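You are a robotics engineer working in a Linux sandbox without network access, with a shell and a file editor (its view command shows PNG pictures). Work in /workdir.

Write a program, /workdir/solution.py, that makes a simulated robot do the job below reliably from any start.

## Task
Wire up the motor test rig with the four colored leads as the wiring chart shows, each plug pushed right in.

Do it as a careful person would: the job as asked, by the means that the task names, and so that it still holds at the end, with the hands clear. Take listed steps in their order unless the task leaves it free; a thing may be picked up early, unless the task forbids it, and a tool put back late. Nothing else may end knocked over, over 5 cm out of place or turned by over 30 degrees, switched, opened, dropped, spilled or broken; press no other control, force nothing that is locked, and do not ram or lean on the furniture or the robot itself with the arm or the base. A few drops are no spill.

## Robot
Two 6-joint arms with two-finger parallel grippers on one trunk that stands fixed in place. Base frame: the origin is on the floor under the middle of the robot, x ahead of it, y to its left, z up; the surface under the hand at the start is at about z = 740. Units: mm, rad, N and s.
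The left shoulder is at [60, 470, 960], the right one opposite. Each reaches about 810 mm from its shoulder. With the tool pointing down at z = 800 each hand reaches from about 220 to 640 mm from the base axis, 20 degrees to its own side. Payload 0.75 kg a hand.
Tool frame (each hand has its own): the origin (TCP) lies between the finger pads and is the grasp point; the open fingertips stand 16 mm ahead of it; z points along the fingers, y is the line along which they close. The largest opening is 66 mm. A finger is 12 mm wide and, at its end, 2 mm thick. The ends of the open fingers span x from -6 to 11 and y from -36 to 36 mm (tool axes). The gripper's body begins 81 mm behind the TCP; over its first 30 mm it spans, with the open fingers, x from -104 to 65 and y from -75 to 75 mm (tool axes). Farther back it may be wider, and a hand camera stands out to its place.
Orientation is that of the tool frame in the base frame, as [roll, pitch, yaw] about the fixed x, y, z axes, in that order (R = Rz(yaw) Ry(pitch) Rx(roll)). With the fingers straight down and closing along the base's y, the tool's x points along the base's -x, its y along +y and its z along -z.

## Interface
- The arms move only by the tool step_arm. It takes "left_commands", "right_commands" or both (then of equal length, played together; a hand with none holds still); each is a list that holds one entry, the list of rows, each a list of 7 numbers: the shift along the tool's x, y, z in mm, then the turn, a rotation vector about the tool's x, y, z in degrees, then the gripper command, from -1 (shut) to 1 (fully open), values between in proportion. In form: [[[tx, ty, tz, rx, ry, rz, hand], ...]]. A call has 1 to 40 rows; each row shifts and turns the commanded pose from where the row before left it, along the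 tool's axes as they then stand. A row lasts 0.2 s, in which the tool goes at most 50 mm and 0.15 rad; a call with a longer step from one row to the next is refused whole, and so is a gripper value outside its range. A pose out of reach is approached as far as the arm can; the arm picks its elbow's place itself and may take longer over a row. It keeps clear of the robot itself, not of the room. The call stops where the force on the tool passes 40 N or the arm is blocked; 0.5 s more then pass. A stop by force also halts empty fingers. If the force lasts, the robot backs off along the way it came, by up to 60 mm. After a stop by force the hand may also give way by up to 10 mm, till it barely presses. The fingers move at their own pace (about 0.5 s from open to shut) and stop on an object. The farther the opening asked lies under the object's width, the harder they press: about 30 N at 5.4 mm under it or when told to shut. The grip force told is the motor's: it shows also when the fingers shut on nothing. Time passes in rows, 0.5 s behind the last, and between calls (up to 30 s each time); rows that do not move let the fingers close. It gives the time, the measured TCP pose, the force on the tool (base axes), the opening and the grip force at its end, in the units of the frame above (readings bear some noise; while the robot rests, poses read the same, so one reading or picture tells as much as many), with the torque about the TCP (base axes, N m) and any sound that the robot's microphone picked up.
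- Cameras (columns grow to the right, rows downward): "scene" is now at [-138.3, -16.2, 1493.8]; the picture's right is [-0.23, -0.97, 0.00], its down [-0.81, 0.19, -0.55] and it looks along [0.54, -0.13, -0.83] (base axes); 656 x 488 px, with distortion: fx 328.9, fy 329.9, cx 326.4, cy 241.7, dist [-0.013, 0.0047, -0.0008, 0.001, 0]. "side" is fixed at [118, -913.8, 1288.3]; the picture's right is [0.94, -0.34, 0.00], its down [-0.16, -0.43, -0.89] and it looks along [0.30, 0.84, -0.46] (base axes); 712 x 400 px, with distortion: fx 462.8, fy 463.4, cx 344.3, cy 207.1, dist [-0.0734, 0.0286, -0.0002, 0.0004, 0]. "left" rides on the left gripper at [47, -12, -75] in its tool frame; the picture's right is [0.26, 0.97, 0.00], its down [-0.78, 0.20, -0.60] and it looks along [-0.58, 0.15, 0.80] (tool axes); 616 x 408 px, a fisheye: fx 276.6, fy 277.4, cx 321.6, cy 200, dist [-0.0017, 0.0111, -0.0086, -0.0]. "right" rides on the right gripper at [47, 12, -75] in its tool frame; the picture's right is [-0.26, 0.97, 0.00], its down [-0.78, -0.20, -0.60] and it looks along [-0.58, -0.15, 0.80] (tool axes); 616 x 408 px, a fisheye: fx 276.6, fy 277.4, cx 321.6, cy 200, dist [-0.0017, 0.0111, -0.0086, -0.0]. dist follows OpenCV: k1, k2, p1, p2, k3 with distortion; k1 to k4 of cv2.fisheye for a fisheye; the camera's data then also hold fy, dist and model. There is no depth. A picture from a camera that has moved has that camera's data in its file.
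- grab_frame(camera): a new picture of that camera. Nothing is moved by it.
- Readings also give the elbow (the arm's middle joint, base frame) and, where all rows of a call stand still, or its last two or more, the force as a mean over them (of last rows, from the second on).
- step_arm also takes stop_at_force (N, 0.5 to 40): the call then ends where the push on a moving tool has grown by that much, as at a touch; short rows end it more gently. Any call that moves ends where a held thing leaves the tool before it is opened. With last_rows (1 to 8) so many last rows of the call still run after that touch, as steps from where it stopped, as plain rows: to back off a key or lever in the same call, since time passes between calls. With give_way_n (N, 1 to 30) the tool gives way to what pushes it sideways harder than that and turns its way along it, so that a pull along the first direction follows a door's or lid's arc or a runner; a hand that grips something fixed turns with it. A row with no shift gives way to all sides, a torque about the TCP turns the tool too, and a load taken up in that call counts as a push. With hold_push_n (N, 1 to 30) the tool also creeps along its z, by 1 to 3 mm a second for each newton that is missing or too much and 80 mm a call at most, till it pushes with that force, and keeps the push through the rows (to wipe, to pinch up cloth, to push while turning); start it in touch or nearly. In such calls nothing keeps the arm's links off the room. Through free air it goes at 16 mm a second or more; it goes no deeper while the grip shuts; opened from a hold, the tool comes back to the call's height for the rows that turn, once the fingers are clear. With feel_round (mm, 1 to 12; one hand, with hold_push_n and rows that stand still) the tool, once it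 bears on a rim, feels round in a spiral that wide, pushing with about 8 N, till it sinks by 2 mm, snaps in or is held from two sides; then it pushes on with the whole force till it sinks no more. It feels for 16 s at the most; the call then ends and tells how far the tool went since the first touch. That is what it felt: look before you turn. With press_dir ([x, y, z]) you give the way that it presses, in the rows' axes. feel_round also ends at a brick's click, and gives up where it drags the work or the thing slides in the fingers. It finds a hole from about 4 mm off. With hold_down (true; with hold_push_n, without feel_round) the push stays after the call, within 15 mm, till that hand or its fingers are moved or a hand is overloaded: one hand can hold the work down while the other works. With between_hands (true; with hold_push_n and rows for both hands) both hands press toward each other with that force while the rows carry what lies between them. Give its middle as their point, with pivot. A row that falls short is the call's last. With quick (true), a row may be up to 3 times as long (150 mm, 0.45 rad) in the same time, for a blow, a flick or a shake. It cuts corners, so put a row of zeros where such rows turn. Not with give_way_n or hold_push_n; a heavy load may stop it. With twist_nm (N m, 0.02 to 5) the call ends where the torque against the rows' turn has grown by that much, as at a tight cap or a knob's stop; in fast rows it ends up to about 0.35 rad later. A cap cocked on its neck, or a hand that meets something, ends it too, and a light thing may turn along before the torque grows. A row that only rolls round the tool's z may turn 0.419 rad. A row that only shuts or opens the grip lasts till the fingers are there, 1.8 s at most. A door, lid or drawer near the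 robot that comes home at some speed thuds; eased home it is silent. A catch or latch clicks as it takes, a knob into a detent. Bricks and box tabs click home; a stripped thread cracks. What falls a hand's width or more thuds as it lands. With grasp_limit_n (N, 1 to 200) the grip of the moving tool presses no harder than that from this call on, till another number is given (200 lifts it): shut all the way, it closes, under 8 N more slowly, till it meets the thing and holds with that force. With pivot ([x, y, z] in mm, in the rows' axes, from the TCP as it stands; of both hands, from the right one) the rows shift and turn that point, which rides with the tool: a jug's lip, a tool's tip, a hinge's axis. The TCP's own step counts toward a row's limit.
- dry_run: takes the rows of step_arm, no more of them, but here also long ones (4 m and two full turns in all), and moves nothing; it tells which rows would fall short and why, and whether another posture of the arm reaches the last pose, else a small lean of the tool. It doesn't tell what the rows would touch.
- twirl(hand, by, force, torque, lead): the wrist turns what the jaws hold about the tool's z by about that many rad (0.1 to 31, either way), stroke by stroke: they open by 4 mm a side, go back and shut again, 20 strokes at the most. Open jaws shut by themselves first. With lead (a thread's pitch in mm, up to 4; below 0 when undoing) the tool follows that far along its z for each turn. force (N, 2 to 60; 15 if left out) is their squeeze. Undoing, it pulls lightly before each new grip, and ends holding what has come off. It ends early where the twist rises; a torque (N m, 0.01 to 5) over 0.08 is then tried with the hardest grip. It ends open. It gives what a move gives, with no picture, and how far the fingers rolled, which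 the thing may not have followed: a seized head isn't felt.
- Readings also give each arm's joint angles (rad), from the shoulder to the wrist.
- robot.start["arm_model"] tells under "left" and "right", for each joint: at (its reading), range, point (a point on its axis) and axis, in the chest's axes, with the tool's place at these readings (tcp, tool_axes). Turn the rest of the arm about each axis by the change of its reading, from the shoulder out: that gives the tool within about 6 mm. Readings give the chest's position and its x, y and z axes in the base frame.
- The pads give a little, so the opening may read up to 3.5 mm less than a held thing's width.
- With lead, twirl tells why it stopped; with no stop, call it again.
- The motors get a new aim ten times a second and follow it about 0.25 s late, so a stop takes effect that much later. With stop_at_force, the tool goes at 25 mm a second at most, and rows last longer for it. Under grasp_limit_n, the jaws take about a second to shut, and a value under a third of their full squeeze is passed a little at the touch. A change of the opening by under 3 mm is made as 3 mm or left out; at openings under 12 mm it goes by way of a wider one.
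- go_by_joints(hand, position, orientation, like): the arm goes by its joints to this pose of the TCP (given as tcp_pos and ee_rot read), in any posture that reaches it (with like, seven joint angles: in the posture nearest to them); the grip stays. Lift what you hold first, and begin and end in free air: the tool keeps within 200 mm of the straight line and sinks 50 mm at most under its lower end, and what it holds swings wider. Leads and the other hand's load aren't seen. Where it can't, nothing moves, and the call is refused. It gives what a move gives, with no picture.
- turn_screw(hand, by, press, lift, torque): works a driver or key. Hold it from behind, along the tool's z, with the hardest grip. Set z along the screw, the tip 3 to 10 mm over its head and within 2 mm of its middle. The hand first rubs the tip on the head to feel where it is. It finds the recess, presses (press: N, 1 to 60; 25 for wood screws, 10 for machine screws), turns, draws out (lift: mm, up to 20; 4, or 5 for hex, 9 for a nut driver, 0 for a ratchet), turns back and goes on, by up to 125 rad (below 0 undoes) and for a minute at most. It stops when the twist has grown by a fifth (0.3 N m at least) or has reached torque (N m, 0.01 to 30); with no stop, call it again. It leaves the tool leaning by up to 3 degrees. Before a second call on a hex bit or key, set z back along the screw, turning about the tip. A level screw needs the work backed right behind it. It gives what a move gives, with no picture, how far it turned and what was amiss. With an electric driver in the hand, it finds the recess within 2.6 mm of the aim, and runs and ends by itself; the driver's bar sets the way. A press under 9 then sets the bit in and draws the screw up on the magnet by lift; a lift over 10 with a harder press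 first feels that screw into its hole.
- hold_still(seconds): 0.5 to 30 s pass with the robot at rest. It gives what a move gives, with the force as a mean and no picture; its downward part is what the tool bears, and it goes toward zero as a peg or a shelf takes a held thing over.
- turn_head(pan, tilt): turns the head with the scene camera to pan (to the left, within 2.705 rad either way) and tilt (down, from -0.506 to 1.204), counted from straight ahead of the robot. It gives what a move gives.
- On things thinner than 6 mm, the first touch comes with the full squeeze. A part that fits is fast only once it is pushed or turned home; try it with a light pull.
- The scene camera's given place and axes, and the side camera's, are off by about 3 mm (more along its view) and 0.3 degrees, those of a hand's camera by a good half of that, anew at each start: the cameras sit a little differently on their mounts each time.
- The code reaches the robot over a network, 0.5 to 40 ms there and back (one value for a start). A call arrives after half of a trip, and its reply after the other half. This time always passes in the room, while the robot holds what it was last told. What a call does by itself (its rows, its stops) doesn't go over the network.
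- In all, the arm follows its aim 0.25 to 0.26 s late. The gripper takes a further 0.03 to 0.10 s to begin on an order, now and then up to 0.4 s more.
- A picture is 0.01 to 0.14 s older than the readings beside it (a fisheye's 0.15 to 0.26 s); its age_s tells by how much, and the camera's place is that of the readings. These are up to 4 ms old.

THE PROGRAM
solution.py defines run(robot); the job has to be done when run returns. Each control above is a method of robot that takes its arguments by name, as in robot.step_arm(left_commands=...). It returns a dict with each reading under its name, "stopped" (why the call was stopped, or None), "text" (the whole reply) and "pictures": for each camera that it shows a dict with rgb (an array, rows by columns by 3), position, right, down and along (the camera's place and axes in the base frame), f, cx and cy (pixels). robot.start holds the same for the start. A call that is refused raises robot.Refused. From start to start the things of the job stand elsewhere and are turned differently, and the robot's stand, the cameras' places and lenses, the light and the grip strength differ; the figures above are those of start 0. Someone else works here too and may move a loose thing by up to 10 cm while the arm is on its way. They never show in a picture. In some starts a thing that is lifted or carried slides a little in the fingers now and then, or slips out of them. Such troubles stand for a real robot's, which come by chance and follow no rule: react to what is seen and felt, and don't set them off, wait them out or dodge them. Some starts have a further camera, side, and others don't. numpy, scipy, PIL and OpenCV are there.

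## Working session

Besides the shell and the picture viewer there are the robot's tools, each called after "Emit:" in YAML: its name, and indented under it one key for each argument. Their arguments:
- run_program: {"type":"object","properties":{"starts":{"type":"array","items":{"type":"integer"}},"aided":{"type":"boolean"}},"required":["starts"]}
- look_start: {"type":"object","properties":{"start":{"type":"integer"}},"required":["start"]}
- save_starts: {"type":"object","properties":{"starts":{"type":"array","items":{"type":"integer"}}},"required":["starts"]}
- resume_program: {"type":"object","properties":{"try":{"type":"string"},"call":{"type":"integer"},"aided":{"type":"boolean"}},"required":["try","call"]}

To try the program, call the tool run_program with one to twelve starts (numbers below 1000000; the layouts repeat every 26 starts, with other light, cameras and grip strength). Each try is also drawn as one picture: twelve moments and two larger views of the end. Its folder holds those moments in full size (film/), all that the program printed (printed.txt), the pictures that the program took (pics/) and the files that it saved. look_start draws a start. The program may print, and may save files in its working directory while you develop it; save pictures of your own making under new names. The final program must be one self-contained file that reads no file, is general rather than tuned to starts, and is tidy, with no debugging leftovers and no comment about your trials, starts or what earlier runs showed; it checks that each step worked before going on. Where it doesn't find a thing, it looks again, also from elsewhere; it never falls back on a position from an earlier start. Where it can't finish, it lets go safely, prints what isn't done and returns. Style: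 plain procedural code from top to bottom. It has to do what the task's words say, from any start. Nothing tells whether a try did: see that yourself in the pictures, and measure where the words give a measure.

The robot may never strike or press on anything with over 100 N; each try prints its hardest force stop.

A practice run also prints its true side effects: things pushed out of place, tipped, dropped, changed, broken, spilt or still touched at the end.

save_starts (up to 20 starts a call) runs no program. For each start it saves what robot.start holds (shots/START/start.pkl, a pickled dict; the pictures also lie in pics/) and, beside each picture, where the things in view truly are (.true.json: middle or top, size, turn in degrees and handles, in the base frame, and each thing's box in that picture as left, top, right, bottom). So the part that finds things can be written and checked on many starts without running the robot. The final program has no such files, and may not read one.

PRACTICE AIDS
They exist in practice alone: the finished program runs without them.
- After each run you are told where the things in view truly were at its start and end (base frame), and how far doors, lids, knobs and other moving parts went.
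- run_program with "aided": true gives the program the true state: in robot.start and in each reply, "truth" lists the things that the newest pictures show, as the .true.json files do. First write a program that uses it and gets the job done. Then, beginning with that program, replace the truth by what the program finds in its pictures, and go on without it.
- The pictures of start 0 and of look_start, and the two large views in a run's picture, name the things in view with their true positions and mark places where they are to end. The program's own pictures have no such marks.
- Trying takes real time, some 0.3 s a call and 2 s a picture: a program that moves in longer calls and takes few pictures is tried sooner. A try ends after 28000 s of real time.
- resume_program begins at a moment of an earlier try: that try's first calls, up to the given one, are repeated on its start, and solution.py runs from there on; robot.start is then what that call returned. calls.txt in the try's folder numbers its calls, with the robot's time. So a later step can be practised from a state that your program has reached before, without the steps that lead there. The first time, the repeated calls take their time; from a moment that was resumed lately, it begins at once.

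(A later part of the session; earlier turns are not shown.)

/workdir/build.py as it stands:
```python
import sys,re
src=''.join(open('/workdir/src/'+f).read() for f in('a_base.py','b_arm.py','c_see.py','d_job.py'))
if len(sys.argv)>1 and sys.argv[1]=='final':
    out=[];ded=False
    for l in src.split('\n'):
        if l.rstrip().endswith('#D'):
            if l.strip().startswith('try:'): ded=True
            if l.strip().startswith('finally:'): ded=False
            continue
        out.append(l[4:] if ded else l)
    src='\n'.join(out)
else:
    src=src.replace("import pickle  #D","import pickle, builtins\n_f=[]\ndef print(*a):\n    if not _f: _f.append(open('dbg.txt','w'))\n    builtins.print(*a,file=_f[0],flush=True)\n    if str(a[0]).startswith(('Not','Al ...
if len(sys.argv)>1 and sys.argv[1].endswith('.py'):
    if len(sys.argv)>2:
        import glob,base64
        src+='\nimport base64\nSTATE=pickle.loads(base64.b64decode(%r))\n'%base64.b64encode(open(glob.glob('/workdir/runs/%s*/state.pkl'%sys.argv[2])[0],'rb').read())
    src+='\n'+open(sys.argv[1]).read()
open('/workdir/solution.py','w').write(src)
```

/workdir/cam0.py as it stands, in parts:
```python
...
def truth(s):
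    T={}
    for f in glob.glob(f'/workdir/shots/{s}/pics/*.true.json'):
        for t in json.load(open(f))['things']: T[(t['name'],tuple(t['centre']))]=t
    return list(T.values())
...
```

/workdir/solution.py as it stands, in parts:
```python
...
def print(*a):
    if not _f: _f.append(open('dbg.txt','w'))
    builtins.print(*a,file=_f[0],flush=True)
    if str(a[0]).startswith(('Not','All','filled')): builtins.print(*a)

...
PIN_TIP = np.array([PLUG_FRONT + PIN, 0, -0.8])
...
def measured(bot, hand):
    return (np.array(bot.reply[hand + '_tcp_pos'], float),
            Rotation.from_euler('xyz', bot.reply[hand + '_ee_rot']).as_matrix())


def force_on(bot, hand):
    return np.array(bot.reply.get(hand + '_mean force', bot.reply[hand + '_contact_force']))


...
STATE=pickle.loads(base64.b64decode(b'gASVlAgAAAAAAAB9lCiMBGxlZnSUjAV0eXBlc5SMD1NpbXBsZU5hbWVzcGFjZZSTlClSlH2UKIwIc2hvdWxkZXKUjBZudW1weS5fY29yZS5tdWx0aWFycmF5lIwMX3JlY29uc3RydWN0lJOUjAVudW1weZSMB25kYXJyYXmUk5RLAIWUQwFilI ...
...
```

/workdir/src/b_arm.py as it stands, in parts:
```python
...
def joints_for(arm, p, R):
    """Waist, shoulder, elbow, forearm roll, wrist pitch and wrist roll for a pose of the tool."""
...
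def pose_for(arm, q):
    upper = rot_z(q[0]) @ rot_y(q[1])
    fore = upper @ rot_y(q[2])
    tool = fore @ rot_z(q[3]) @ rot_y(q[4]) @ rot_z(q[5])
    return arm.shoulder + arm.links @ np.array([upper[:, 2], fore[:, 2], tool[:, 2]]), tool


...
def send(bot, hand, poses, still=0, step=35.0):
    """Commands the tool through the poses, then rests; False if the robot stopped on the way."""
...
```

```bash
cd /workdir && ls runs/023_start0 runs/023_start0/pics runs/023_start0/film; cat runs/024_start0/dbg.txt | cut -c1-330
```

```text
runs/023_start0:
D.pkl
calls.txt
dbg.txt
film
film.png
log.pkl
pics
printed.txt
solution.py

runs/023_start0/film:
00_54s.png
01_59s.png
02_65s.png
03_76s.png
04_82s.png
05_87s.png
06_92s.png
07_98s.png
08_103s.png
09_117s.png
10_124s.png
11_128s.png

runs/023_start0/pics:
065_left.json
065_left.png
089_side.json
089_side.png
118_right.json
118_right.png
128_right.json
128_right.png
lead [[ -2.7 -24.   -8.    1.4  -6.9  -1.9]
 [  3.    9.2   5.8   3.9   1.9   2. ]] way [-1.4  2.  -3.9  1.8  1.2 -3.3] tau [-2.9 -1.2 -2.9 -0.9 -0.9  0. ]
9 10 [15.7 -0.6 -1.1] [-6.4  0.2 -0.3] dq [-15.   6. -11. -13.  -6.   6.] moved [-4.7  4.  -4.9  2.7 -4.9 -6. ] ([501.0, -167.0, 781.0], -90.0, 88) ([584.0, -95.0, 789.0], -90.0, 0) 
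9 10 [16.7 -0.  -1.2] [-10.   -0.1   2.6] dq [-18.   8. -11. -20. -10.  14.] moved [ -7.    5.9  -9.4  12.1  -5.6 -13.7] ([502.0, -167.0, 781.0], -90.0, 88) ([584.0, -95.0, 789.0], -90.0, 0) 
9 0 [17.  -0.2 -1.2] [-11.2  -0.7   1.9] dq [-20.  -1. -12. -14. -14.   6.] moved [ -7.5   7.3 -13.1  16.   -2.5  -5.9] ([502.0, -167.0, 781.0], -90.0, 88) ([584.0, -95.0, 789.0], -90.0, 0) 
9 -10 [18.7 -2.5 -0.8] [-7.6 -1.4 -5.9] dq [-14. -10. -14. -15. -11.   8.] moved [-13.5   7.  -14.5  20.7  -2.4  -8.4] ([504.0, -168.0, 781.0], -90.0, 88) ([586.0, -96.0, 789.0], -89.0, 0) 
9 -20 [20.9 -4.7 -0.2] [-4.3  0.6 -8.3] dq [-14. -20. -14.  -9. -10.  11.] moved [-19.3   7.  -15.6  19.9  -3.7 -11.5] ([507.0, -170.0, 781.0], -90.0, 88) ([587.0, -96.0, 789.0], -88.0, 0) 
9 -28 [23.1 -6.8  0.5] [-3.6  1.5 -8.6] dq [-14. -28. -13. -12. -12.  17.] moved [-25.1   7.1 -17.9  21.5  -3.4 -16.9] ([509.0, -172.0, 782.0], -89.0, 88) ([588.0, -97.0, 789.0], -87.0, 0) 
9 -34 [25.  -8.5  1.4] [ -3.1   1.1 -10.8] dq [-15. -34. -14.  -9. -12.  21.] moved [-29.6   6.6 -19.8  20.9  -3.  -21.1] ([511.0, -174.0, 782.0], -89.0, 87) ([589.0, -98.0, 790.0], -87.0, 1) 
9 -40 [27.  -9.6  2.1] [ -1.4   3.4 -11. ] dq [-16. -41. -12. -10. -11.  26.] moved [-33.6   7.3 -23.   21.3  -3.1 -25.7] ([512.0, -175.0, 783.0], -89.0, 87) ([590.0, -99.0, 790.0], -86.0, 1) 
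9 -46 [ 28.8 -11.1   2.5] [ -1.7   3.6 -11.5] dq [-13. -46. -13. -21. -10.  43.] moved [-40.4   7.4 -25.5  31.9  -4.4 -43.1] ([514.0, -177.0, 783.0], -88.0, 87) ([591.0, -99.0, 790.0], -86.0, 1) 
9 -30 [ 31.4 -13.6   3.3] [-2.   2.3 -9.1] dq [-12. -29. -17.  -9.  -4.  38.] moved [-47.5   6.5 -24.2  31.2 -12.1 -38.1] ([517.0, -178.0, 784.0], -87.0, 87) ([593.0, -100.0, 790.0], -85.0, 1) 
9 -10 [ 33.7 -15.3   4.5] [-6.2 -0.2 -7. ] dq [-15. -11. -10. -11. -15.  29.] moved [-51.6   7.3 -30.   32.1  -8.5 -29.3] ([519.0, -180.0, 785.0], -87.0, 87) ([594.0, -101.0, 791.0], -84.0, 1) 
9 10 [ 33.7 -16.9   0.1] [-8.   0.4 -2.4] dq [-18.   1. -16.  -3.  -8.  22.] moved [-52.9  15.9 -29.5  25.  -11.8 -22.2] ([519.0, -181.0, 781.0], -86.0, 88) ([593.0, -101.0, 789.0], -84.0, 0) 
12 10 [ 34.5 -16.6  -0.5] [-16.5  -3.    4.5] dq [-24.   7. -14. -14. -14.  23.] moved [-53.4  19.3 -33.6  25.7 -11.3 -23.5] ([519.0, -181.0, 780.0], -86.0, 89) ([593.0, -101.0, 789.0], -84.0, 0) 
12 10 [ 35.4 -16.7  -0.6] [-17.   -3.2   5. ] dq [-24.   8. -15. -12. -14.  21.] moved [-54.   21.6 -37.   24.2 -10.4 -21.2] ([520.0, -181.0, 780.0], -87.0, 90) ([594.0, -101.0, 789.0], -83.0, 0) 
12 0 [ 36.9 -17.4  -0.6] [-13.5  -2.6   0. ] dq [-23.  -2. -16.  -9. -13.  27.] moved [-56.   23.5 -39.4  19.6 -10.6 -26.6] ([522.0, -182.0, 780.0], -86.0, 90) ([595.0, -101.0, 789.0], -83.0, 0) 
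12 -10 [ 41.3 -21.    0.3] [-4.9  1.  -6.9] dq [-14. -12. -14. -12. -10.  34.] moved [-66.3  25.2 -43.7  17.8 -14.2 -34.4] ([526.0, -185.0, 781.0], -85.0, 89) ([598.0, -103.0, 789.0], -82.0, 0) 
12 -20 [ 44.5 -23.7   1.6] [-4.2  1.8 -8.3] dq [-19. -20. -16.  -4. -11.  32.] moved [-72.1  25.7 -45.9   8.4 -16.3 -31.5] ([529.0, -187.0, 781.0], -84.0, 89) ([599.0, -104.0, 789.0], -81.0, 0) 
12 -28 [ 49.3 -26.5   3.5] [-3.4  1.5 -8.7] dq [-14. -29. -13. -12.  -8.  41.] moved [-81.9  26.4 -51.2   7.3 -21.1 -40.7] ([534.0, -190.0, 783.0], -83.0, 89) ([602.0, -105.0, 790.0], -79.0, 1) 
12 -34 [ 53.5 -29.5   5.4] [-3.3  1.9 -9.5] dq [-14. -34. -15. -13.  -7.  39.] moved [-91.4  26.1 -54.4   7.7 -27.5 -39. ] ([538.0, -192.0, 784.0], -81.0, 88) ([604.0, -106.0, 791.0], -78.0, 1) 
12 -40 [ 57.9 -32.2   7.7] [ -3.9   2.  -10.7] dq [-13. -41.  -8. -25. -15.  50.] moved [-101.6   26.8  -64.2   19.9  -25.8  -50. ] ([542.0, -195.0, 786.0], -80.0, 87) ([607.0, -107.0, 792.0], -77.0, 2) 
12 -46 [ 61.  -34.    9.4] [ -2.4   3.4 -10.9] dq [-17. -46. -16. -13.  -8.  44.] moved [-107.9   26.3  -66.9   20.3  -31.5  -44.4] ([545.0, -196.0, 787.0], -80.0, 87) ([609.0, -108.0, 792.0], -76.0, 3) 
12 -30 [ 65.2 -36.3  11.7] [-4.5  1.2 -9.3] dq [-15. -30. -14. -14.  -7.  43.] moved [-116.5   26.1  -71.6   22.6  -37.7  -43.1] ([549.0, -198.0, 789.0], -79.0, 86) ([611.0, -109.0, 793.0], -75.0, 3) 
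12 -10 [ 67.3 -37.8  12.5] [-6.6  0.4 -6.8] dq [-19. -10. -16. -11. -12.  45.] moved [-120.9   26.5  -74.2   22.1  -39.6  -44.6] ([551.0, -199.0, 789.0], -78.0, 86) ([612.0, -109.0, 793.0], -75.0, 4) 
12 10 [ 68.5 -40.6   3.8] [-8.  -0.7 -4.7] dq [-19. -11.  -9.  -9. -13.  38.] moved [-125.2   47.3  -83.3   19.5  -40.1  -37.6] ([552.0, -202.0, 781.0], -77.0, 88) ([611.0, -111.0, 789.0], -74.0, 0) 
```

```bash
cd /workdir && tail -25 runs/013_start0/printed.txt | cut -c1-400; echo; tail -25 runs/017_start0/printed.txt | cut -c1-300; python -c "
import cam0
for t in cam0.truth(0): print(t)
" | cut -c1-250; sed -n 60,76p runs/023_start0/calls.txt
```

```text
0 [-1.8  0.4  0.2] [-5.9 -2.1  0.5] 49.4 None []
15 [13.5 -0.4 -2. ] [-3.1 -0.7  7.3] 53.6 stopped in row 5 (right hand): it sank and bears again, or is held from two sides; the commanded pose is now the measured one ['the right tool went since the first touch: [13.6, 0.3, 0.1]', 'stopped in row 5 (right hand): it sank and bears again, or is held from two sides; the commanded pose is now the measured one']
22 [19.2 -0.  -3.3] [-3.4 -1.7  7.5] 62.0 stopped in row 5 (right hand): it sank and bears again, or is held from two sides; the commanded pose is now the measured one ['the right tool went since the first touch: [6.2, 0.6, -0.5]', 'heard: snap', 'stopped in row 5 (right hand): it sank and bears again, or is held from two sides; the commanded pose is now the measured one']

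0 [0. 0. 0.] [ 7.6 -1.  -0.3] [-0.   0.3 -0.3] [-8.3 -2.8  1.6] []
12 [ 1.2 -0.2  0.2] [ 9.4 -1.1  0.1] [-0.   0.1 -0.2] [-8.3 -4.1  1.9] []
13 [ 2.7 -0.5  0.9] [10.6 -1.3 -0.1] [-0.   0.1 -0.1] [-8.7 -2.8  1.2] []
14 [ 4.3 -0.6  1. ] [11.7 -1.1 -0.3] [ 0.   0.2 -0.1] [-12.   -3.8   2.3] []
15 [ 5.5 -0.8  1.4] [12.3 -0.9 -0.1] [-0.   0.3 -0.1] [-13.9  -2.8   3.8] []
16 [ 6.3 -1.2  2.4] [12.4 -0.9 -0.2] [-0.   0.5 -0.1] [-13.8  -2.8   3.2] []
17 [ 7.3 -1.5  3.1] [12.5 -0.7 -0.1] [-0.   0.6  0. ] [-14.6  -3.    2.1] []
18 [ 8.6 -1.7  3.7] [12.9 -1.  -0.2] [-0.   0.7 -0.1] [-15.7  -3.4   3.3] []
19 [ 9.6 -1.9  4.5] [13.2 -1.  -0.2] [-0.1  0.9 -0. ] [-17.5  -3.    3.3] []
20 [10.4 -2.2  5.4] [13.2 -1.  -0.2] [-0.1  1.  -0.1] [-16.9  -3.2   3.1] []
21 [11.7 -2.5  5.9] [13.3 -0.7 -0.3] [-0.1  1.2  0.1] [-18.7  -3.    3.2] []
22 [12.8 -2.8  6.8] [13.5 -0.5 -0.3] [-0.1  1.3  0.1] [-20.   -2.6   3.2] []
23 [13.7 -2.9  7.6] [14.3 -0.5 -0.5] [-0.1  1.4  0.1] [-22.   -2.2   5. ] []
24 [14.5 -3.4  8.8] [14.3 -0.4 -0.5] [-0.2  1.7  0.2] [-21.9  -2.7   2.4] []
25 [15.4 -3.6  9.5] [16.2 -0.4 -0.1] [-0.2  1.5  0.3] [-15.1  -1.4  -0.5] []
26 [17.9 -3.4  9.4] [18.3 -0.3 -0.4] [-0.1  1.7  0.1] [-21.9  -1.8   1.6] ['heard: snap']
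{'name': 'red lead', 'centre': [295.0, -43.0, 744.0], 'corners': [[241.0, -22.0, 745.0], [246.0, -78.0, 742.0], [377.0, -81.0, 745.0], [370.0, 8.0, 745.0]], 'top_z': 746.0, 'box': [231, -42, 328, 89]}
{'name': 'red plug', 'centre': [400.0, 11.0, 745.0], 'size': [11.0, 11.0, 60.0], 'yaw': -85.0, 'tilt': 90, 'foot_top_z': [740.0, 751.0], 'box': [299, 83, 313, 131]}
{'name': 'red plug', 'centre': [407.0, -79.0, 745.0], 'size': [11.0, 11.0, 60.0], 'yaw': -85.0, 'tilt': 90, 'foot_top_z': [740.0, 751.0], 'box': [224, 73, 240, 114]}
{'name': 'black lead', 'centre': [343.0, -412.0, 743.0], 'corners': [[297.0, -382.0, 742.0], [302.0, -454.0, 742.0], [428.0, -442.0, 745.0], [412.0, -354.0, 745.0]], 'top_z': 746.0, 'box': [18, -35, 117, 105]}
{'name': 'black plug', 'centre': [441.0, -349.0, 745.0], 'size': [11.0, 11.0, 60.0], 'yaw': -80.0, 'tilt': 90, 'foot_top_z': [740.0, 751.0], 'box': [64, 74, 89, 120]}
{'name': 'black plug', 'centre': [458.0, -437.0, 745.0], 'size': [11.0, 11.0, 60.0], 'yaw': -80.0, 'tilt': 90, 'foot_top_z': [740.0, 751.0], 'box': [36, 81, 58, 125]}
{'name': 'yellow lead', 'centre': [312.0, 26.0, 743.0], 'corners': [[257.0, 9.0, 742.0], [382.0, -31.0, 745.0], [396.0, 58.0, 745.0], [270.0, 66.0, 742.0]], 'top_z': 746.0, 'box': [272, -10, 396, 118]}
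{'name': 'yellow plug', 'centre': [426.0, 53.0, 745.0], 'size': [11.0, 11.0, 60.0], 'yaw': -99.0, 'tilt': 90, 'foot_top_z': [740.0, 751.0], 'box': [323, 115, 346, 157]}
{'name': 'yellow plug', 'centre': [412.0, -36.0, 745.0], 'size': [11.0, 11.0, 60.0], 'yaw': -99.0, 'tilt': 90, 'foot_top_z': [740.0, 751.0], 'box': [257, 85, 277, 130]}
{'name': 'blue lead', 'centre': [359.0, -179.0, 743.0], 'corners': [[307.0, -157.0, 742.0], [317.0, -220.0, 742.0], [443.0, -211.0, 745.0], [430.0, -122.0, 745.0]], 'top_z': 746.0, 'box': [118, -10, 219, 121]}
{'name': 'blue plug', 'centre': [459.0, -117.0, 745.0], 'size': [11.0, 11.0, 60.0], 'yaw': -81.0, 'tilt': 90, 'foot_top_z': [740.0, 751.0], 'box': [195, 108, 202, 118]}
{'name': 'blue plug', 'centre': [473.0, -206.0, 745.0], 'size': [11.0, 11.0, 60.0], 'yaw': -81.0, 'tilt': 90, 'foot_top_z': [740.0, 751.0], 'box': [137, 108, 150, 126]}
{'name': 'bench supply', 'centre': [590.0, 99.0, 796.0], 'size': [130.0, 141.0, 112.0], 'yaw': -89.0, 'tilt': 0, 'foot_top_z': [740.0, 852.0], 'box': [274, 201, 398, 326]}
{'name': 'speed controller', 'centre': [584.0, -95.0, 789.0], 'size': [200.0, 130.0, 98.0], 'yaw': -90.0, 'tilt': 0, 'foot_top_z': [740.0, 838.0], 'box': [128, 173, 282, 292]}
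{'name': 'motor stand', 'centre': [630.0, -294.0, 806.0], 'size': [130.0, 130.0, 132.0], 'yaw': -84.0, 'tilt': 0, 'foot_top_z': [740.0, 872.0], 'box': [74, 208, 131, 261]}
{'name': 'distance sensor', 'centre': [468.0, 375.0, 763.0], 'size': [45.0, 14.0, 30.0], 'yaw': -90.0, 'tilt': 3, 'foot_top_z': [748.0, 779.0]}
60 68.7 s step_arm
61 69.8 s step_arm
62 70.9 s step_arm
63 72.3 s step_arm
64 73.6 s step_arm
65 75.0 s step_arm
66 76.3 s step_arm
67 77.7 s step_arm
68 79.0 s step_arm
69 80.3 s step_arm
70 81.7 s step_arm
71 83.0 s step_arm
72 84.4 s step_arm
73 84.4 s grab_frame
74 85.8 s step_arm
75 87.1 s step_arm
76 88.4 s step_arm
```

```bash
cd /workdir && cp runs/023_start0/solution.py /tmp/s023.py && tail -45 /tmp/s023.py | cut -c1-200 | grep -v STATE= ; cat > exp/a.py <<'EOF'
def setup(robot):
    arms, st, t = STATE
    bot = SimpleNamespace(robot=robot, reply=robot.start, pan=0.0, arms=arms, log=[], tag=None)
    st = SimpleNamespace(**st)
    def error():
        p, Q = measured(bot, st.hand)
        return (p + Q @ (st.held[0] + st.held[1] @ PIN_TIP) - st.hole) @ st.R
    return bot, st, error
def run(robot):
    bot, st, error = setup(robot); hand, R, rest = st.hand, st.R, st.rest
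    def show(*a):
        tr = [(t['centre'], t.get('yaw'), t.get('tilt')) for t in bot.reply.get('truth', []) if t['name'] == 'blue plug' and t['centre'][2] > 760 or 'speed' in t['name']]
        extra = [l[:70] for l in bot.reply['text'].split('\n') if not l.startswith(('left', 'right', 'chest', 'head ', 't:', 'stops so'))]
        print(*a, round(bot.reply['t']), error(), force_on(bot, hand) @ R, *tr, extra)
        return 'snap' in bot.reply['text']
    robot.grab_frame(camera='side')
    for n in (15, 19, 22, 26, 30, 30):
        T = measured(bot, hand)[1]
        bot.reply = robot.step_arm(right_commands=[[[0,0,0,0,0,0,-1]]*5], hold_push_n=n, feel_round=2, press_dir=(R[:,0]@T).tolist())
        if show(n): break
    robot.grab_frame(camera='side')
EOF
python build.py exp/a.py 019
```

```text
def setup(robot):
    arms, st, t = STATE
    bot = SimpleNamespace(robot=robot, reply=robot.start, pan=0.0, arms=arms, log=[], tag=None)
    st = SimpleNamespace(**st)
    def error():
        p, Q = measured(bot, st.hand)
        return (p + Q @ (st.held[0] + st.held[1] @ PIN_TIP) - st.hole) @ st.R
    return bot, st, error
def run(robot):
    bot, st, error = setup(robot); hand, R, rest = st.hand, st.R, st.rest; arm = bot.arms[hand]; rig = st.rig; D = []
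    def log(h): D.append((h, bot.arms[h].command, measured(bot, h), force_on(bot, h), bot.reply[h + '_wrist_torque'], bot.reply[h + '_joint angles']))
    def show(*a):
        log(hand); log('left')
        print(*a, error(), force_on(bot, hand) @ R - rest, np.array(bot.reply[hand + '_wrist_torque']) @ R * 100, 'cmd', (arm.command[0] - measured(bot, hand)[0]) @ R, force_on(bot, 'left'))
        return 'snap' in bot.reply['text']
    def go(push, side=(0, 0)):
        lacking = force_on(bot, hand) @ R - rest + [push, *side]
        step = np.clip(lacking / [3.5, 4, 3], -2, 2); step[2] += 0.5 * max(step[0], 0); step[1] -= 0.3 * max(step[0], 0)
        send(bot, hand, [(arm.command[0] + R @ step, arm.command[1])], still=3)
        return show(push)
    p0, Q = rig.boxes['controller']
    T = tool_axes(np.radians(-40), .8) @ rot_z(.4); p = p0 + Q @ [62, 45, 98] - T @ [2.5, 0, 17]
    L = bot.arms['left']; L.grip = -0.9; print(leeway(L, p, T), leeway(L, p + 50 * UP, T))
    travel(bot, rig, 'left', p + 50 * UP, T); log('left')
    bot.tag = ('box', ('controller', ''), rig.boxes['controller']); v = look(bot, 'left')
    settle(bot, 'left', p + 25 * UP, T, 3); log('left'); nudge(bot, 'left', p + 20 * UP, T, still=2); f0 = force_on(bot, 'left')
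    for h in range(16, -20, -4):
        nudge(bot, 'left', p + h * UP, T, free=False, still=2); log('left')
        print('down', h, measured(bot, 'left')[0] - p, force_on(bot, 'left'))
        if (force_on(bot, 'left') - f0)[2] > 5: break
    for i in range(10):
        step = np.clip((force_on(bot, 'left') - [0, 0, 30]) / [4, 4, 1], -7, 7)
        send(bot, 'left', [(L.command[0] + step, L.command[1])], still=3); log('left')
        print('press', measured(bot, 'left')[0] - p, force_on(bot, 'left'), L.command[0] - p)
        if force_on(bot, 'left')[2] > 27: break
    robot.grab_frame(camera='side')
    for push in (8, 10, 12, 13, 14, 15, 15, 16, 16, 17, 17, 18, 18, 19, 19, 20, 21, 22, 23, 24, 25, 26):
        if go(push): break
    bot.tag = ('home', st.colour, st.socket, st.hole, R, st.held); look(bot, hand)
    nudge(bot, 'left', p + 60 * UP, T, free=False); log('left')
    park(bot, rig, 'left'); log('left')
    p, T = measured(bot, hand); nudge(bot, hand, p, T, free=False); log(hand); let_go(bot, hand); log(hand)
    check_socket(bot, rig, hand, st.colour, st.socket, T); log(hand)
    pickle.dump((None, bot.log), open('log.pkl', 'wb')); pickle.dump((bot.arms, D), open('D.pkl', 'wb'))
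```

Emit:
resume_program:
  try: "023_start0"
  call: 73
  aided: true

```text
start 0: the program ran to its end; ended at 97 s after 3 calls; force stops 0; side effects: rig speed is still touched; rig blue lead a is still touched; picture: runs/025_start0/film.png
truly, at the start (base frame, mm): red lead middle [295.0, -43.0, 744.0]; red plug middle [400.0, 11.0, 745.0], turned -85.0 degrees; red plug middle [407.0, -79.0, 745.0], turned -85.0 degrees; black lead middle [343.0, -412.0, 743.0]; black plug middle [441.0, -349.0, 745.0], turned -80.0 degrees; black plug middle [458.0, -437.0, 745.0], turned -80.0 degrees; yellow lead middle [312.0, 26.0, 743.0]; yellow plug middle [426.0, 53.0, 745.0], turned -99.0 degrees; yellow plug middle [412.0, -36.0, 745.0], turned -99.0 degrees; blue lead middle [359.0, -179.0, 743.0]; blue plug middle [459.0, -117.0, 745.0], turned -81.0 degrees; blue plug middle [473.0, -206.0, 745.0], turned -81.0 degrees; bench supply middle [590.0, 99.0, 796.0], turned -89.0 degrees; speed controller middle [584.0, -95.0, 789.0], turned -90.0 degrees; motor stand middle [630.0, -294.0, 806.0], turned -84.0 degrees; distance sensor middle [468.0, 375.0, 763.0], turned -90.0 degrees
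truly, at the end (base frame, mm): red lead middle [295.0, -43.0, 744.0]; red plug middle [400.0, 11.0, 745.0], turned -85.0 degrees; red plug middle [407.0, -79.0, 745.0], turned -85.0 degrees; black lead middle [343.0, -412.0, 743.0]; black plug middle [441.0, -349.0, 745.0], turned -80.0 degrees; black plug middle [458.0, -437.0, 745.0], turned -80.0 degrees; yellow lead middle [312.0, 26.0, 743.0]; yellow plug middle [426.0, 53.0, 745.0], turned -99.0 degrees; yellow plug middle [412.0, -36.0, 745.0], turned -99.0 degrees; blue lead middle [384.0, -189.0, 754.0]; blue plug middle [508.0, -167.0, 780.0], turned -90.0 degrees; blue plug middle [471.0, -206.0, 745.0], turned -72.0 degrees; speed controller middle [584.0, -95.0, 789.0], turned -90.0 degrees; bench supply middle [590.0, 99.0, 796.0], turned -89.0 degrees; motor stand middle [630.0, -294.0, 806.0], turned -84.0 degrees; wiring chart middle [823.0, -98.0, 873.0], turned -90.0 degrees
```

```bash
cd /workdir && cat runs/025*/dbg.txt
```

```text
15 97 [22.   0.8 -3.5] [-13.9  -4.4   3. ] ([508.0, -167.0, 780.0], -90.0, 89) ([584.0, -95.0, 789.0], -90.0, 0) ['the right tool went since the first touch: [7.1, 0.2, -0.5]', 'heard: snap', 'stopped in row 5 (right hand): it sank and bears again, or is held fro']
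```

```bash
cd /workdir && sed -i 's/for n in (15, 19, 22, 26, 30, 30):/for n in (8, 10, 12, 13, 14, 15, 17):/' exp/a.py && python build.py exp/a.py 019
```

```text
(no output)
```

Emit:
resume_program:
  try: "019_start0"
  call: 50
  aided: true

```text
start 0: the program ran to its end; ended at 128 s after 9 calls; force stops 0; side effects: rig blue lead a is still touched; rig speed is still touched; rig motor is still touched; picture: runs/026_start0/film.png
truly, at the start (base frame, mm): red lead middle [295.0, -43.0, 744.0]; red plug middle [400.0, 11.0, 745.0], turned -85.0 degrees; red plug middle [407.0, -79.0, 745.0], turned -85.0 degrees; black lead middle [343.0, -412.0, 743.0]; black plug middle [441.0, -349.0, 745.0], turned -80.0 degrees; black plug middle [458.0, -437.0, 745.0], turned -80.0 degrees; yellow lead middle [312.0, 26.0, 743.0]; yellow plug middle [426.0, 53.0, 745.0], turned -99.0 degrees; yellow plug middle [412.0, -36.0, 745.0], turned -99.0 degrees; blue lead middle [359.0, -179.0, 743.0]; blue plug middle [459.0, -117.0, 745.0], turned -81.0 degrees; blue plug middle [473.0, -206.0, 745.0], turned -81.0 degrees; bench supply middle [590.0, 99.0, 796.0], turned -89.0 degrees; speed controller middle [584.0, -95.0, 789.0], turned -90.0 degrees; motor stand middle [630.0, -294.0, 806.0], turned -84.0 degrees; distance sensor middle [468.0, 375.0, 763.0], turned -90.0 degrees
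truly, at the end (base frame, mm): red lead middle [295.0, -43.0, 744.0]; red plug middle [400.0, 11.0, 745.0], turned -85.0 degrees; red plug middle [407.0, -79.0, 745.0], turned -85.0 degrees; black lead middle [343.0, -412.0, 743.0]; black plug middle [441.0, -349.0, 745.0], turned -80.0 degrees; black plug middle [458.0, -437.0, 745.0], turned -80.0 degrees; yellow lead middle [312.0, 26.0, 743.0]; yellow plug middle [426.0, 53.0, 745.0], turned -99.0 degrees; yellow plug middle [412.0, -36.0, 745.0], turned -99.0 degrees; blue lead middle [479.0, -231.0, 755.0]; blue plug middle [616.0, -207.0, 781.0], turned -60.0 degrees; blue plug middle [531.0, -252.0, 745.0], turned -67.0 degrees; motor stand middle [630.0, -294.0, 806.0], turned -84.0 degrees; speed controller middle [651.0, -103.0, 789.0], turned -60.0 degrees; wiring chart middle [854.0, -91.0, 873.0], turned -90.0 degrees; rover controller middle [339.0, 403.0, 749.0], turned -98.0 degrees
```

```bash
cd /workdir && cat runs/026*/dbg.txt
```

```text
8 72 [20.  -1.3 -1.7] [-14.   -4.7   3. ] ([505.0, -168.0, 781.0], -90.0, 88) ([586.0, -95.0, 789.0], -89.0, 0) ['the right tool went since the first touch: [5.0, -1.8, -0.1]']
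10 86 [ 74.7 -18.2  -0.3] [-14.4  -7.5  -1. ] ([560.0, -191.0, 780.0], -77.0, 89) ([619.0, -101.0, 789.0], -74.0, 0) ['the right tool went since the first touch: [55.4, -24.1, -0.1]']
12 93 [104.4 -29.7   0.7] [-16.8  -7.7  -2.8] ([589.0, -203.0, 780.0], -69.0, 89) ([635.0, -105.0, 789.0], -66.0, 0) ['the right tool went since the first touch: [30.1, -11.7, 0.2]', 'stopped in row 5 (right hand): it sank and bears again, or is held fro']
13 102 [111.2 -27.9  -0.8] [-16.8  -6.1   2.9] ([596.0, -203.0, 780.0], -68.0, 90) ([640.0, -104.0, 789.0], -65.0, 0) ['the right tool went since the first touch: [7.6, -0.1, -0.3]', 'stopped in row 5 (right hand): it sank and bears again, or is held fro']
14 107 [120.8 -28.   -2.8] [-17.2  -5.6   3. ] ([606.0, -205.0, 780.0], -65.0, 90) ([646.0, -104.0, 789.0], -62.0, 0) ['the right tool went since the first touch: [11.3, -0.5, -0.3]', 'stopped in row 5 (right hand): it sank and bears again, or is held fro']
15 111 [129.  -26.3  -4.4] [-17.8  -6.5   1.7] ([615.0, -205.0, 780.0], -63.0, 90) ([651.0, -103.0, 789.0], -60.0, 0) ['the right tool went since the first touch: [9.2, 0.4, -0.4]', 'stopped in row 5 (right hand): it sank and bears again, or is held fro']
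17 128 [131.4 -23.6  -5.9] [-18.1   2.7   3.6] ([616.0, -207.0, 781.0], -60.0, 88) ([651.0, -103.0, 789.0], -60.0, 0) ['the right tool went since the first touch: [3.5, -0.5, 1.2]']
```

```bash
cd /workdir && cat > exp/common.py <<'EOF'
def setup(robot):
    arms, st, t = STATE
    bot = SimpleNamespace(robot=robot, reply=robot.start, pan=0.0, arms=arms, log=[], tag=None)
    st = SimpleNamespace(**st)
    def error():
        p, Q = measured(bot, st.hand)
        return (p + Q @ (st.held[0] + st.held[1] @ PIN_TIP) - st.hole) @ st.R
    def show(*a):
        tr = [(t['centre'], t.get('yaw'), t.get('tilt')) for t in bot.reply.get('truth', []) if t['name'] == st.colour + ' plug' and t['centre'][2] > 760 or st.socket[0] in t['name'] and 'rover' not in t['name']]
        extra = [l[:70] for l in bot.reply['text'].split('\n') if not l.startswith(('left', 'right', 'chest', 'head ', 't:', 'stops so'))]
        print(*a, round(bot.reply['t']), error(), force_on(bot, st.hand) @ st.R - st.rest, *tr, extra or '')
        return 'snap' in bot.reply['text']
    return bot, st, error, show
K = np.array([148, 230, 350, 65, 200, 10.])
def jac(arm, q):
    p = pose_for(arm, q)[0]
    return np.array([(pose_for(arm, q + d)[0] - p) * 100 for d in np.eye(6) * 1e-5])
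EOF
cat exp/common.py - > exp/a.py <<'EOF'
def run(robot):
    bot, st, error, show = setup(robot); hand, R, rest = st.hand, st.R, st.rest; arm = bot.arms[hand]
    robot.grab_frame(camera='side')
    p0, T0 = measured(bot, hand); q0 = joints_for(arm, p0, T0)
    for push in (8, 11, 14, 17, 20):
      for rad in (2, 4):
        q = joints_for(arm, p0 + R[:, 0] * ((measured(bot, hand)[0] - p0) @ R[:, 0]), T0); tau = jac(arm, q) @ R[:, 0] * push
        aim = q + np.where(tau > 0, arm.lead[1], arm.lead[0]) * [1,0,1,1,1,0] + tau / K
        p, T = pose_for(arm, aim)
        send(bot, hand, [(p + R @ [0, rad * np.cos(a), rad * np.sin(a)], T) for a in np.arange(16) * np.pi / 4] + [(p, T)], still=2)
        if show(push, rad, (p - measured(bot, hand)[0]) @ R): return
EOF
python build.py exp/a.py 019
```

```text
(no output)
```

Emit:
resume_program:
  try: "023_start0"
  call: 73
  aided: true

```text
start 0: the program ran to its end; ended at 102 s after 5 calls; force stops 0; side effects: rig speed is still touched; rig blue lead a is still touched; picture: runs/027_start0/film.png
truly, at the start (base frame, mm): red lead middle [295.0, -43.0, 744.0]; red plug middle [400.0, 11.0, 745.0], turned -85.0 degrees; red plug middle [407.0, -79.0, 745.0], turned -85.0 degrees; black lead middle [343.0, -412.0, 743.0]; black plug middle [441.0, -349.0, 745.0], turned -80.0 degrees; black plug middle [458.0, -437.0, 745.0], turned -80.0 degrees; yellow lead middle [312.0, 26.0, 743.0]; yellow plug middle [426.0, 53.0, 745.0], turned -99.0 degrees; yellow plug middle [412.0, -36.0, 745.0], turned -99.0 degrees; blue lead middle [359.0, -179.0, 743.0]; blue plug middle [459.0, -117.0, 745.0], turned -81.0 degrees; blue plug middle [473.0, -206.0, 745.0], turned -81.0 degrees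; bench supply middle [590.0, 99.0, 796.0], turned -89.0 degrees; speed controller middle [584.0, -95.0, 789.0], turned -90.0 degrees; motor stand middle [630.0, -294.0, 806.0], turned -84.0 degrees; distance sensor middle [468.0, 375.0, 763.0], turned -90.0 degrees
truly, at the end (base frame, mm): red lead middle [295.0, -43.0, 744.0]; red plug middle [400.0, 11.0, 745.0], turned -85.0 degrees; red plug middle [407.0, -79.0, 745.0], turned -85.0 degrees; black lead middle [343.0, -412.0, 743.0]; black plug middle [441.0, -349.0, 745.0], turned -80.0 degrees; black plug middle [458.0, -437.0, 745.0], turned -80.0 degrees; yellow lead middle [312.0, 26.0, 743.0]; yellow plug middle [426.0, 53.0, 745.0], turned -99.0 degrees; yellow plug middle [412.0, -36.0, 745.0], turned -99.0 degrees; blue lead middle [384.0, -189.0, 754.0]; blue plug middle [508.0, -167.0, 780.0], turned -90.0 degrees; blue plug middle [471.0, -206.0, 745.0], turned -72.0 degrees; speed controller middle [584.0, -95.0, 789.0], turned -90.0 degrees; bench supply middle [590.0, 99.0, 796.0], turned -89.0 degrees; motor stand middle [630.0, -294.0, 806.0], turned -84.0 degrees; wiring chart middle [823.0, -98.0, 873.0], turned -90.0 degrees
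```

```bash
cd /workdir && cat runs/027*/dbg.txt
```

```text
8 2 [10.  -2.9  7.6] 89 [17.1 -0.3 -1.7] [-7.5  0.9 -0.9] ([502.0, -166.0, 781.0], -90.0, 88) ([584.0, -95.0, 789.0], -90.0, 0) 
8 4 [10.4 -3.2  7.5] 93 [18.4 -0.2 -1.5] [-11.   -1.    1.7] ([503.0, -166.0, 781.0], -91.0, 89) ([584.0, -95.0, 789.0], -90.0, 0) 
11 2 [14.5 -5.3  9.4] 98 [18.5  0.1 -1.6] [-13.7  -0.7   1.9] ([503.0, -167.0, 781.0], -90.0, 88) ([584.0, -95.0, 789.0], -90.0, 0) 
   ! right 102 ['heard: snap']
11 4 [10.5 -4.9  9.6] 102 [22.8 -0.4 -1.5] [-7.   1.8 -1.8] ([508.0, -167.0, 780.0], -90.0, 89) ([584.0, -95.0, 789.0], -90.0, 0) ['heard: snap']
```

```bash
cd /workdir && cat exp/common.py - > exp/a.py <<'EOF'
def run(robot):
    bot, st, error, show = setup(robot); hand, R, rest = st.hand, st.R, st.rest; arm = bot.arms[hand]
    robot.grab_frame(camera='side')
    for push in (7, 8, 9, 10, 11, 12, 13):
      for rad in (4, 6):
        p0, T0 = measured(bot, hand)
        q = joints_for(arm, p0, T0); tau = jac(arm, q) @ R[:, 0] * push
        aim = q + np.where(tau > 0, arm.lead[1], arm.lead[0]) * [1,0,1,1,1,0] + tau / K
        p, T = pose_for(arm, aim)
        send(bot, hand, [(p + R @ [0, rad * np.cos(a), rad * np.sin(a) - 1], T) for a in np.arange(16) * np.pi / 4] + [(p, T)], still=2)
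        if show(push, rad, (p - measured(bot, hand)[0]) @ R): return
EOF
python build.py exp/a.py 019
```

```text
(no output)
```

Emit:
resume_program:
  try: "019_start0"
  call: 50
  aided: true

```text
start 0: the program ran to its end; ended at 68 s after 4 calls; force stops 0; side effects: rig blue lead a is still touched; picture: runs/028_start0/film.png
truly, at the start (base frame, mm): red lead middle [295.0, -43.0, 744.0]; red plug middle [400.0, 11.0, 745.0], turned -85.0 degrees; red plug middle [407.0, -79.0, 745.0], turned -85.0 degrees; black lead middle [343.0, -412.0, 743.0]; black plug middle [441.0, -349.0, 745.0], turned -80.0 degrees; black plug middle [458.0, -437.0, 745.0], turned -80.0 degrees; yellow lead middle [312.0, 26.0, 743.0]; yellow plug middle [426.0, 53.0, 745.0], turned -99.0 degrees; yellow plug middle [412.0, -36.0, 745.0], turned -99.0 degrees; blue lead middle [359.0, -179.0, 743.0]; blue plug middle [459.0, -117.0, 745.0], turned -81.0 degrees; blue plug middle [473.0, -206.0, 745.0], turned -81.0 degrees; bench supply middle [590.0, 99.0, 796.0], turned -89.0 degrees; speed controller middle [584.0, -95.0, 789.0], turned -90.0 degrees; motor stand middle [630.0, -294.0, 806.0], turned -84.0 degrees; distance sensor middle [468.0, 375.0, 763.0], turned -90.0 degrees
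truly, at the end (base frame, mm): red lead middle [295.0, -43.0, 744.0]; red plug middle [400.0, 11.0, 745.0], turned -85.0 degrees; red plug middle [407.0, -79.0, 745.0], turned -85.0 degrees; black lead middle [343.0, -412.0, 743.0]; black plug middle [441.0, -349.0, 745.0], turned -80.0 degrees; black plug middle [458.0, -437.0, 745.0], turned -80.0 degrees; yellow lead middle [312.0, 26.0, 743.0]; yellow plug middle [426.0, 53.0, 745.0], turned -99.0 degrees; yellow plug middle [412.0, -36.0, 745.0], turned -99.0 degrees; blue lead middle [385.0, -190.0, 753.0]; blue plug middle [509.0, -168.0, 780.0], turned -91.0 degrees; blue plug middle [471.0, -206.0, 745.0], turned -72.0 degrees; speed controller middle [585.0, -95.0, 789.0], turned -89.0 degrees; motor stand middle [630.0, -294.0, 806.0], turned -84.0 degrees; rover controller middle [339.0, 403.0, 749.0], turned -98.0 degrees; gear motor middle [338.0, 498.0, 751.0], turned -175.0 degrees
```

```bash
cd /workdir && cat runs/028*/dbg.txt
```

```text
7 4 [ 7.  -2.   7.6] 60 [16.9 -0.7 -1.1] [-3.3  2.  -1.7] ([502.0, -167.0, 781.0], -90.0, 89) ([584.0, -95.0, 789.0], -90.0, 0) 
7 6 [ 7.5 -2.8  8.4] 64 [20.  -0.3 -2.4] [-3.   2.4 -1.9] ([505.0, -167.0, 780.0], -90.0, 91) ([584.0, -95.0, 789.0], -90.0, 0) 
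   ! right 68 ['heard: snap']
8 4 [ 7.8 -1.9  7.6] 68 [23.9 -1.6 -2. ] [-7.3 -0.   1.1] ([509.0, -168.0, 780.0], -91.0, 91) ([585.0, -95.0, 789.0], -89.0, 0) ['heard: snap']
```

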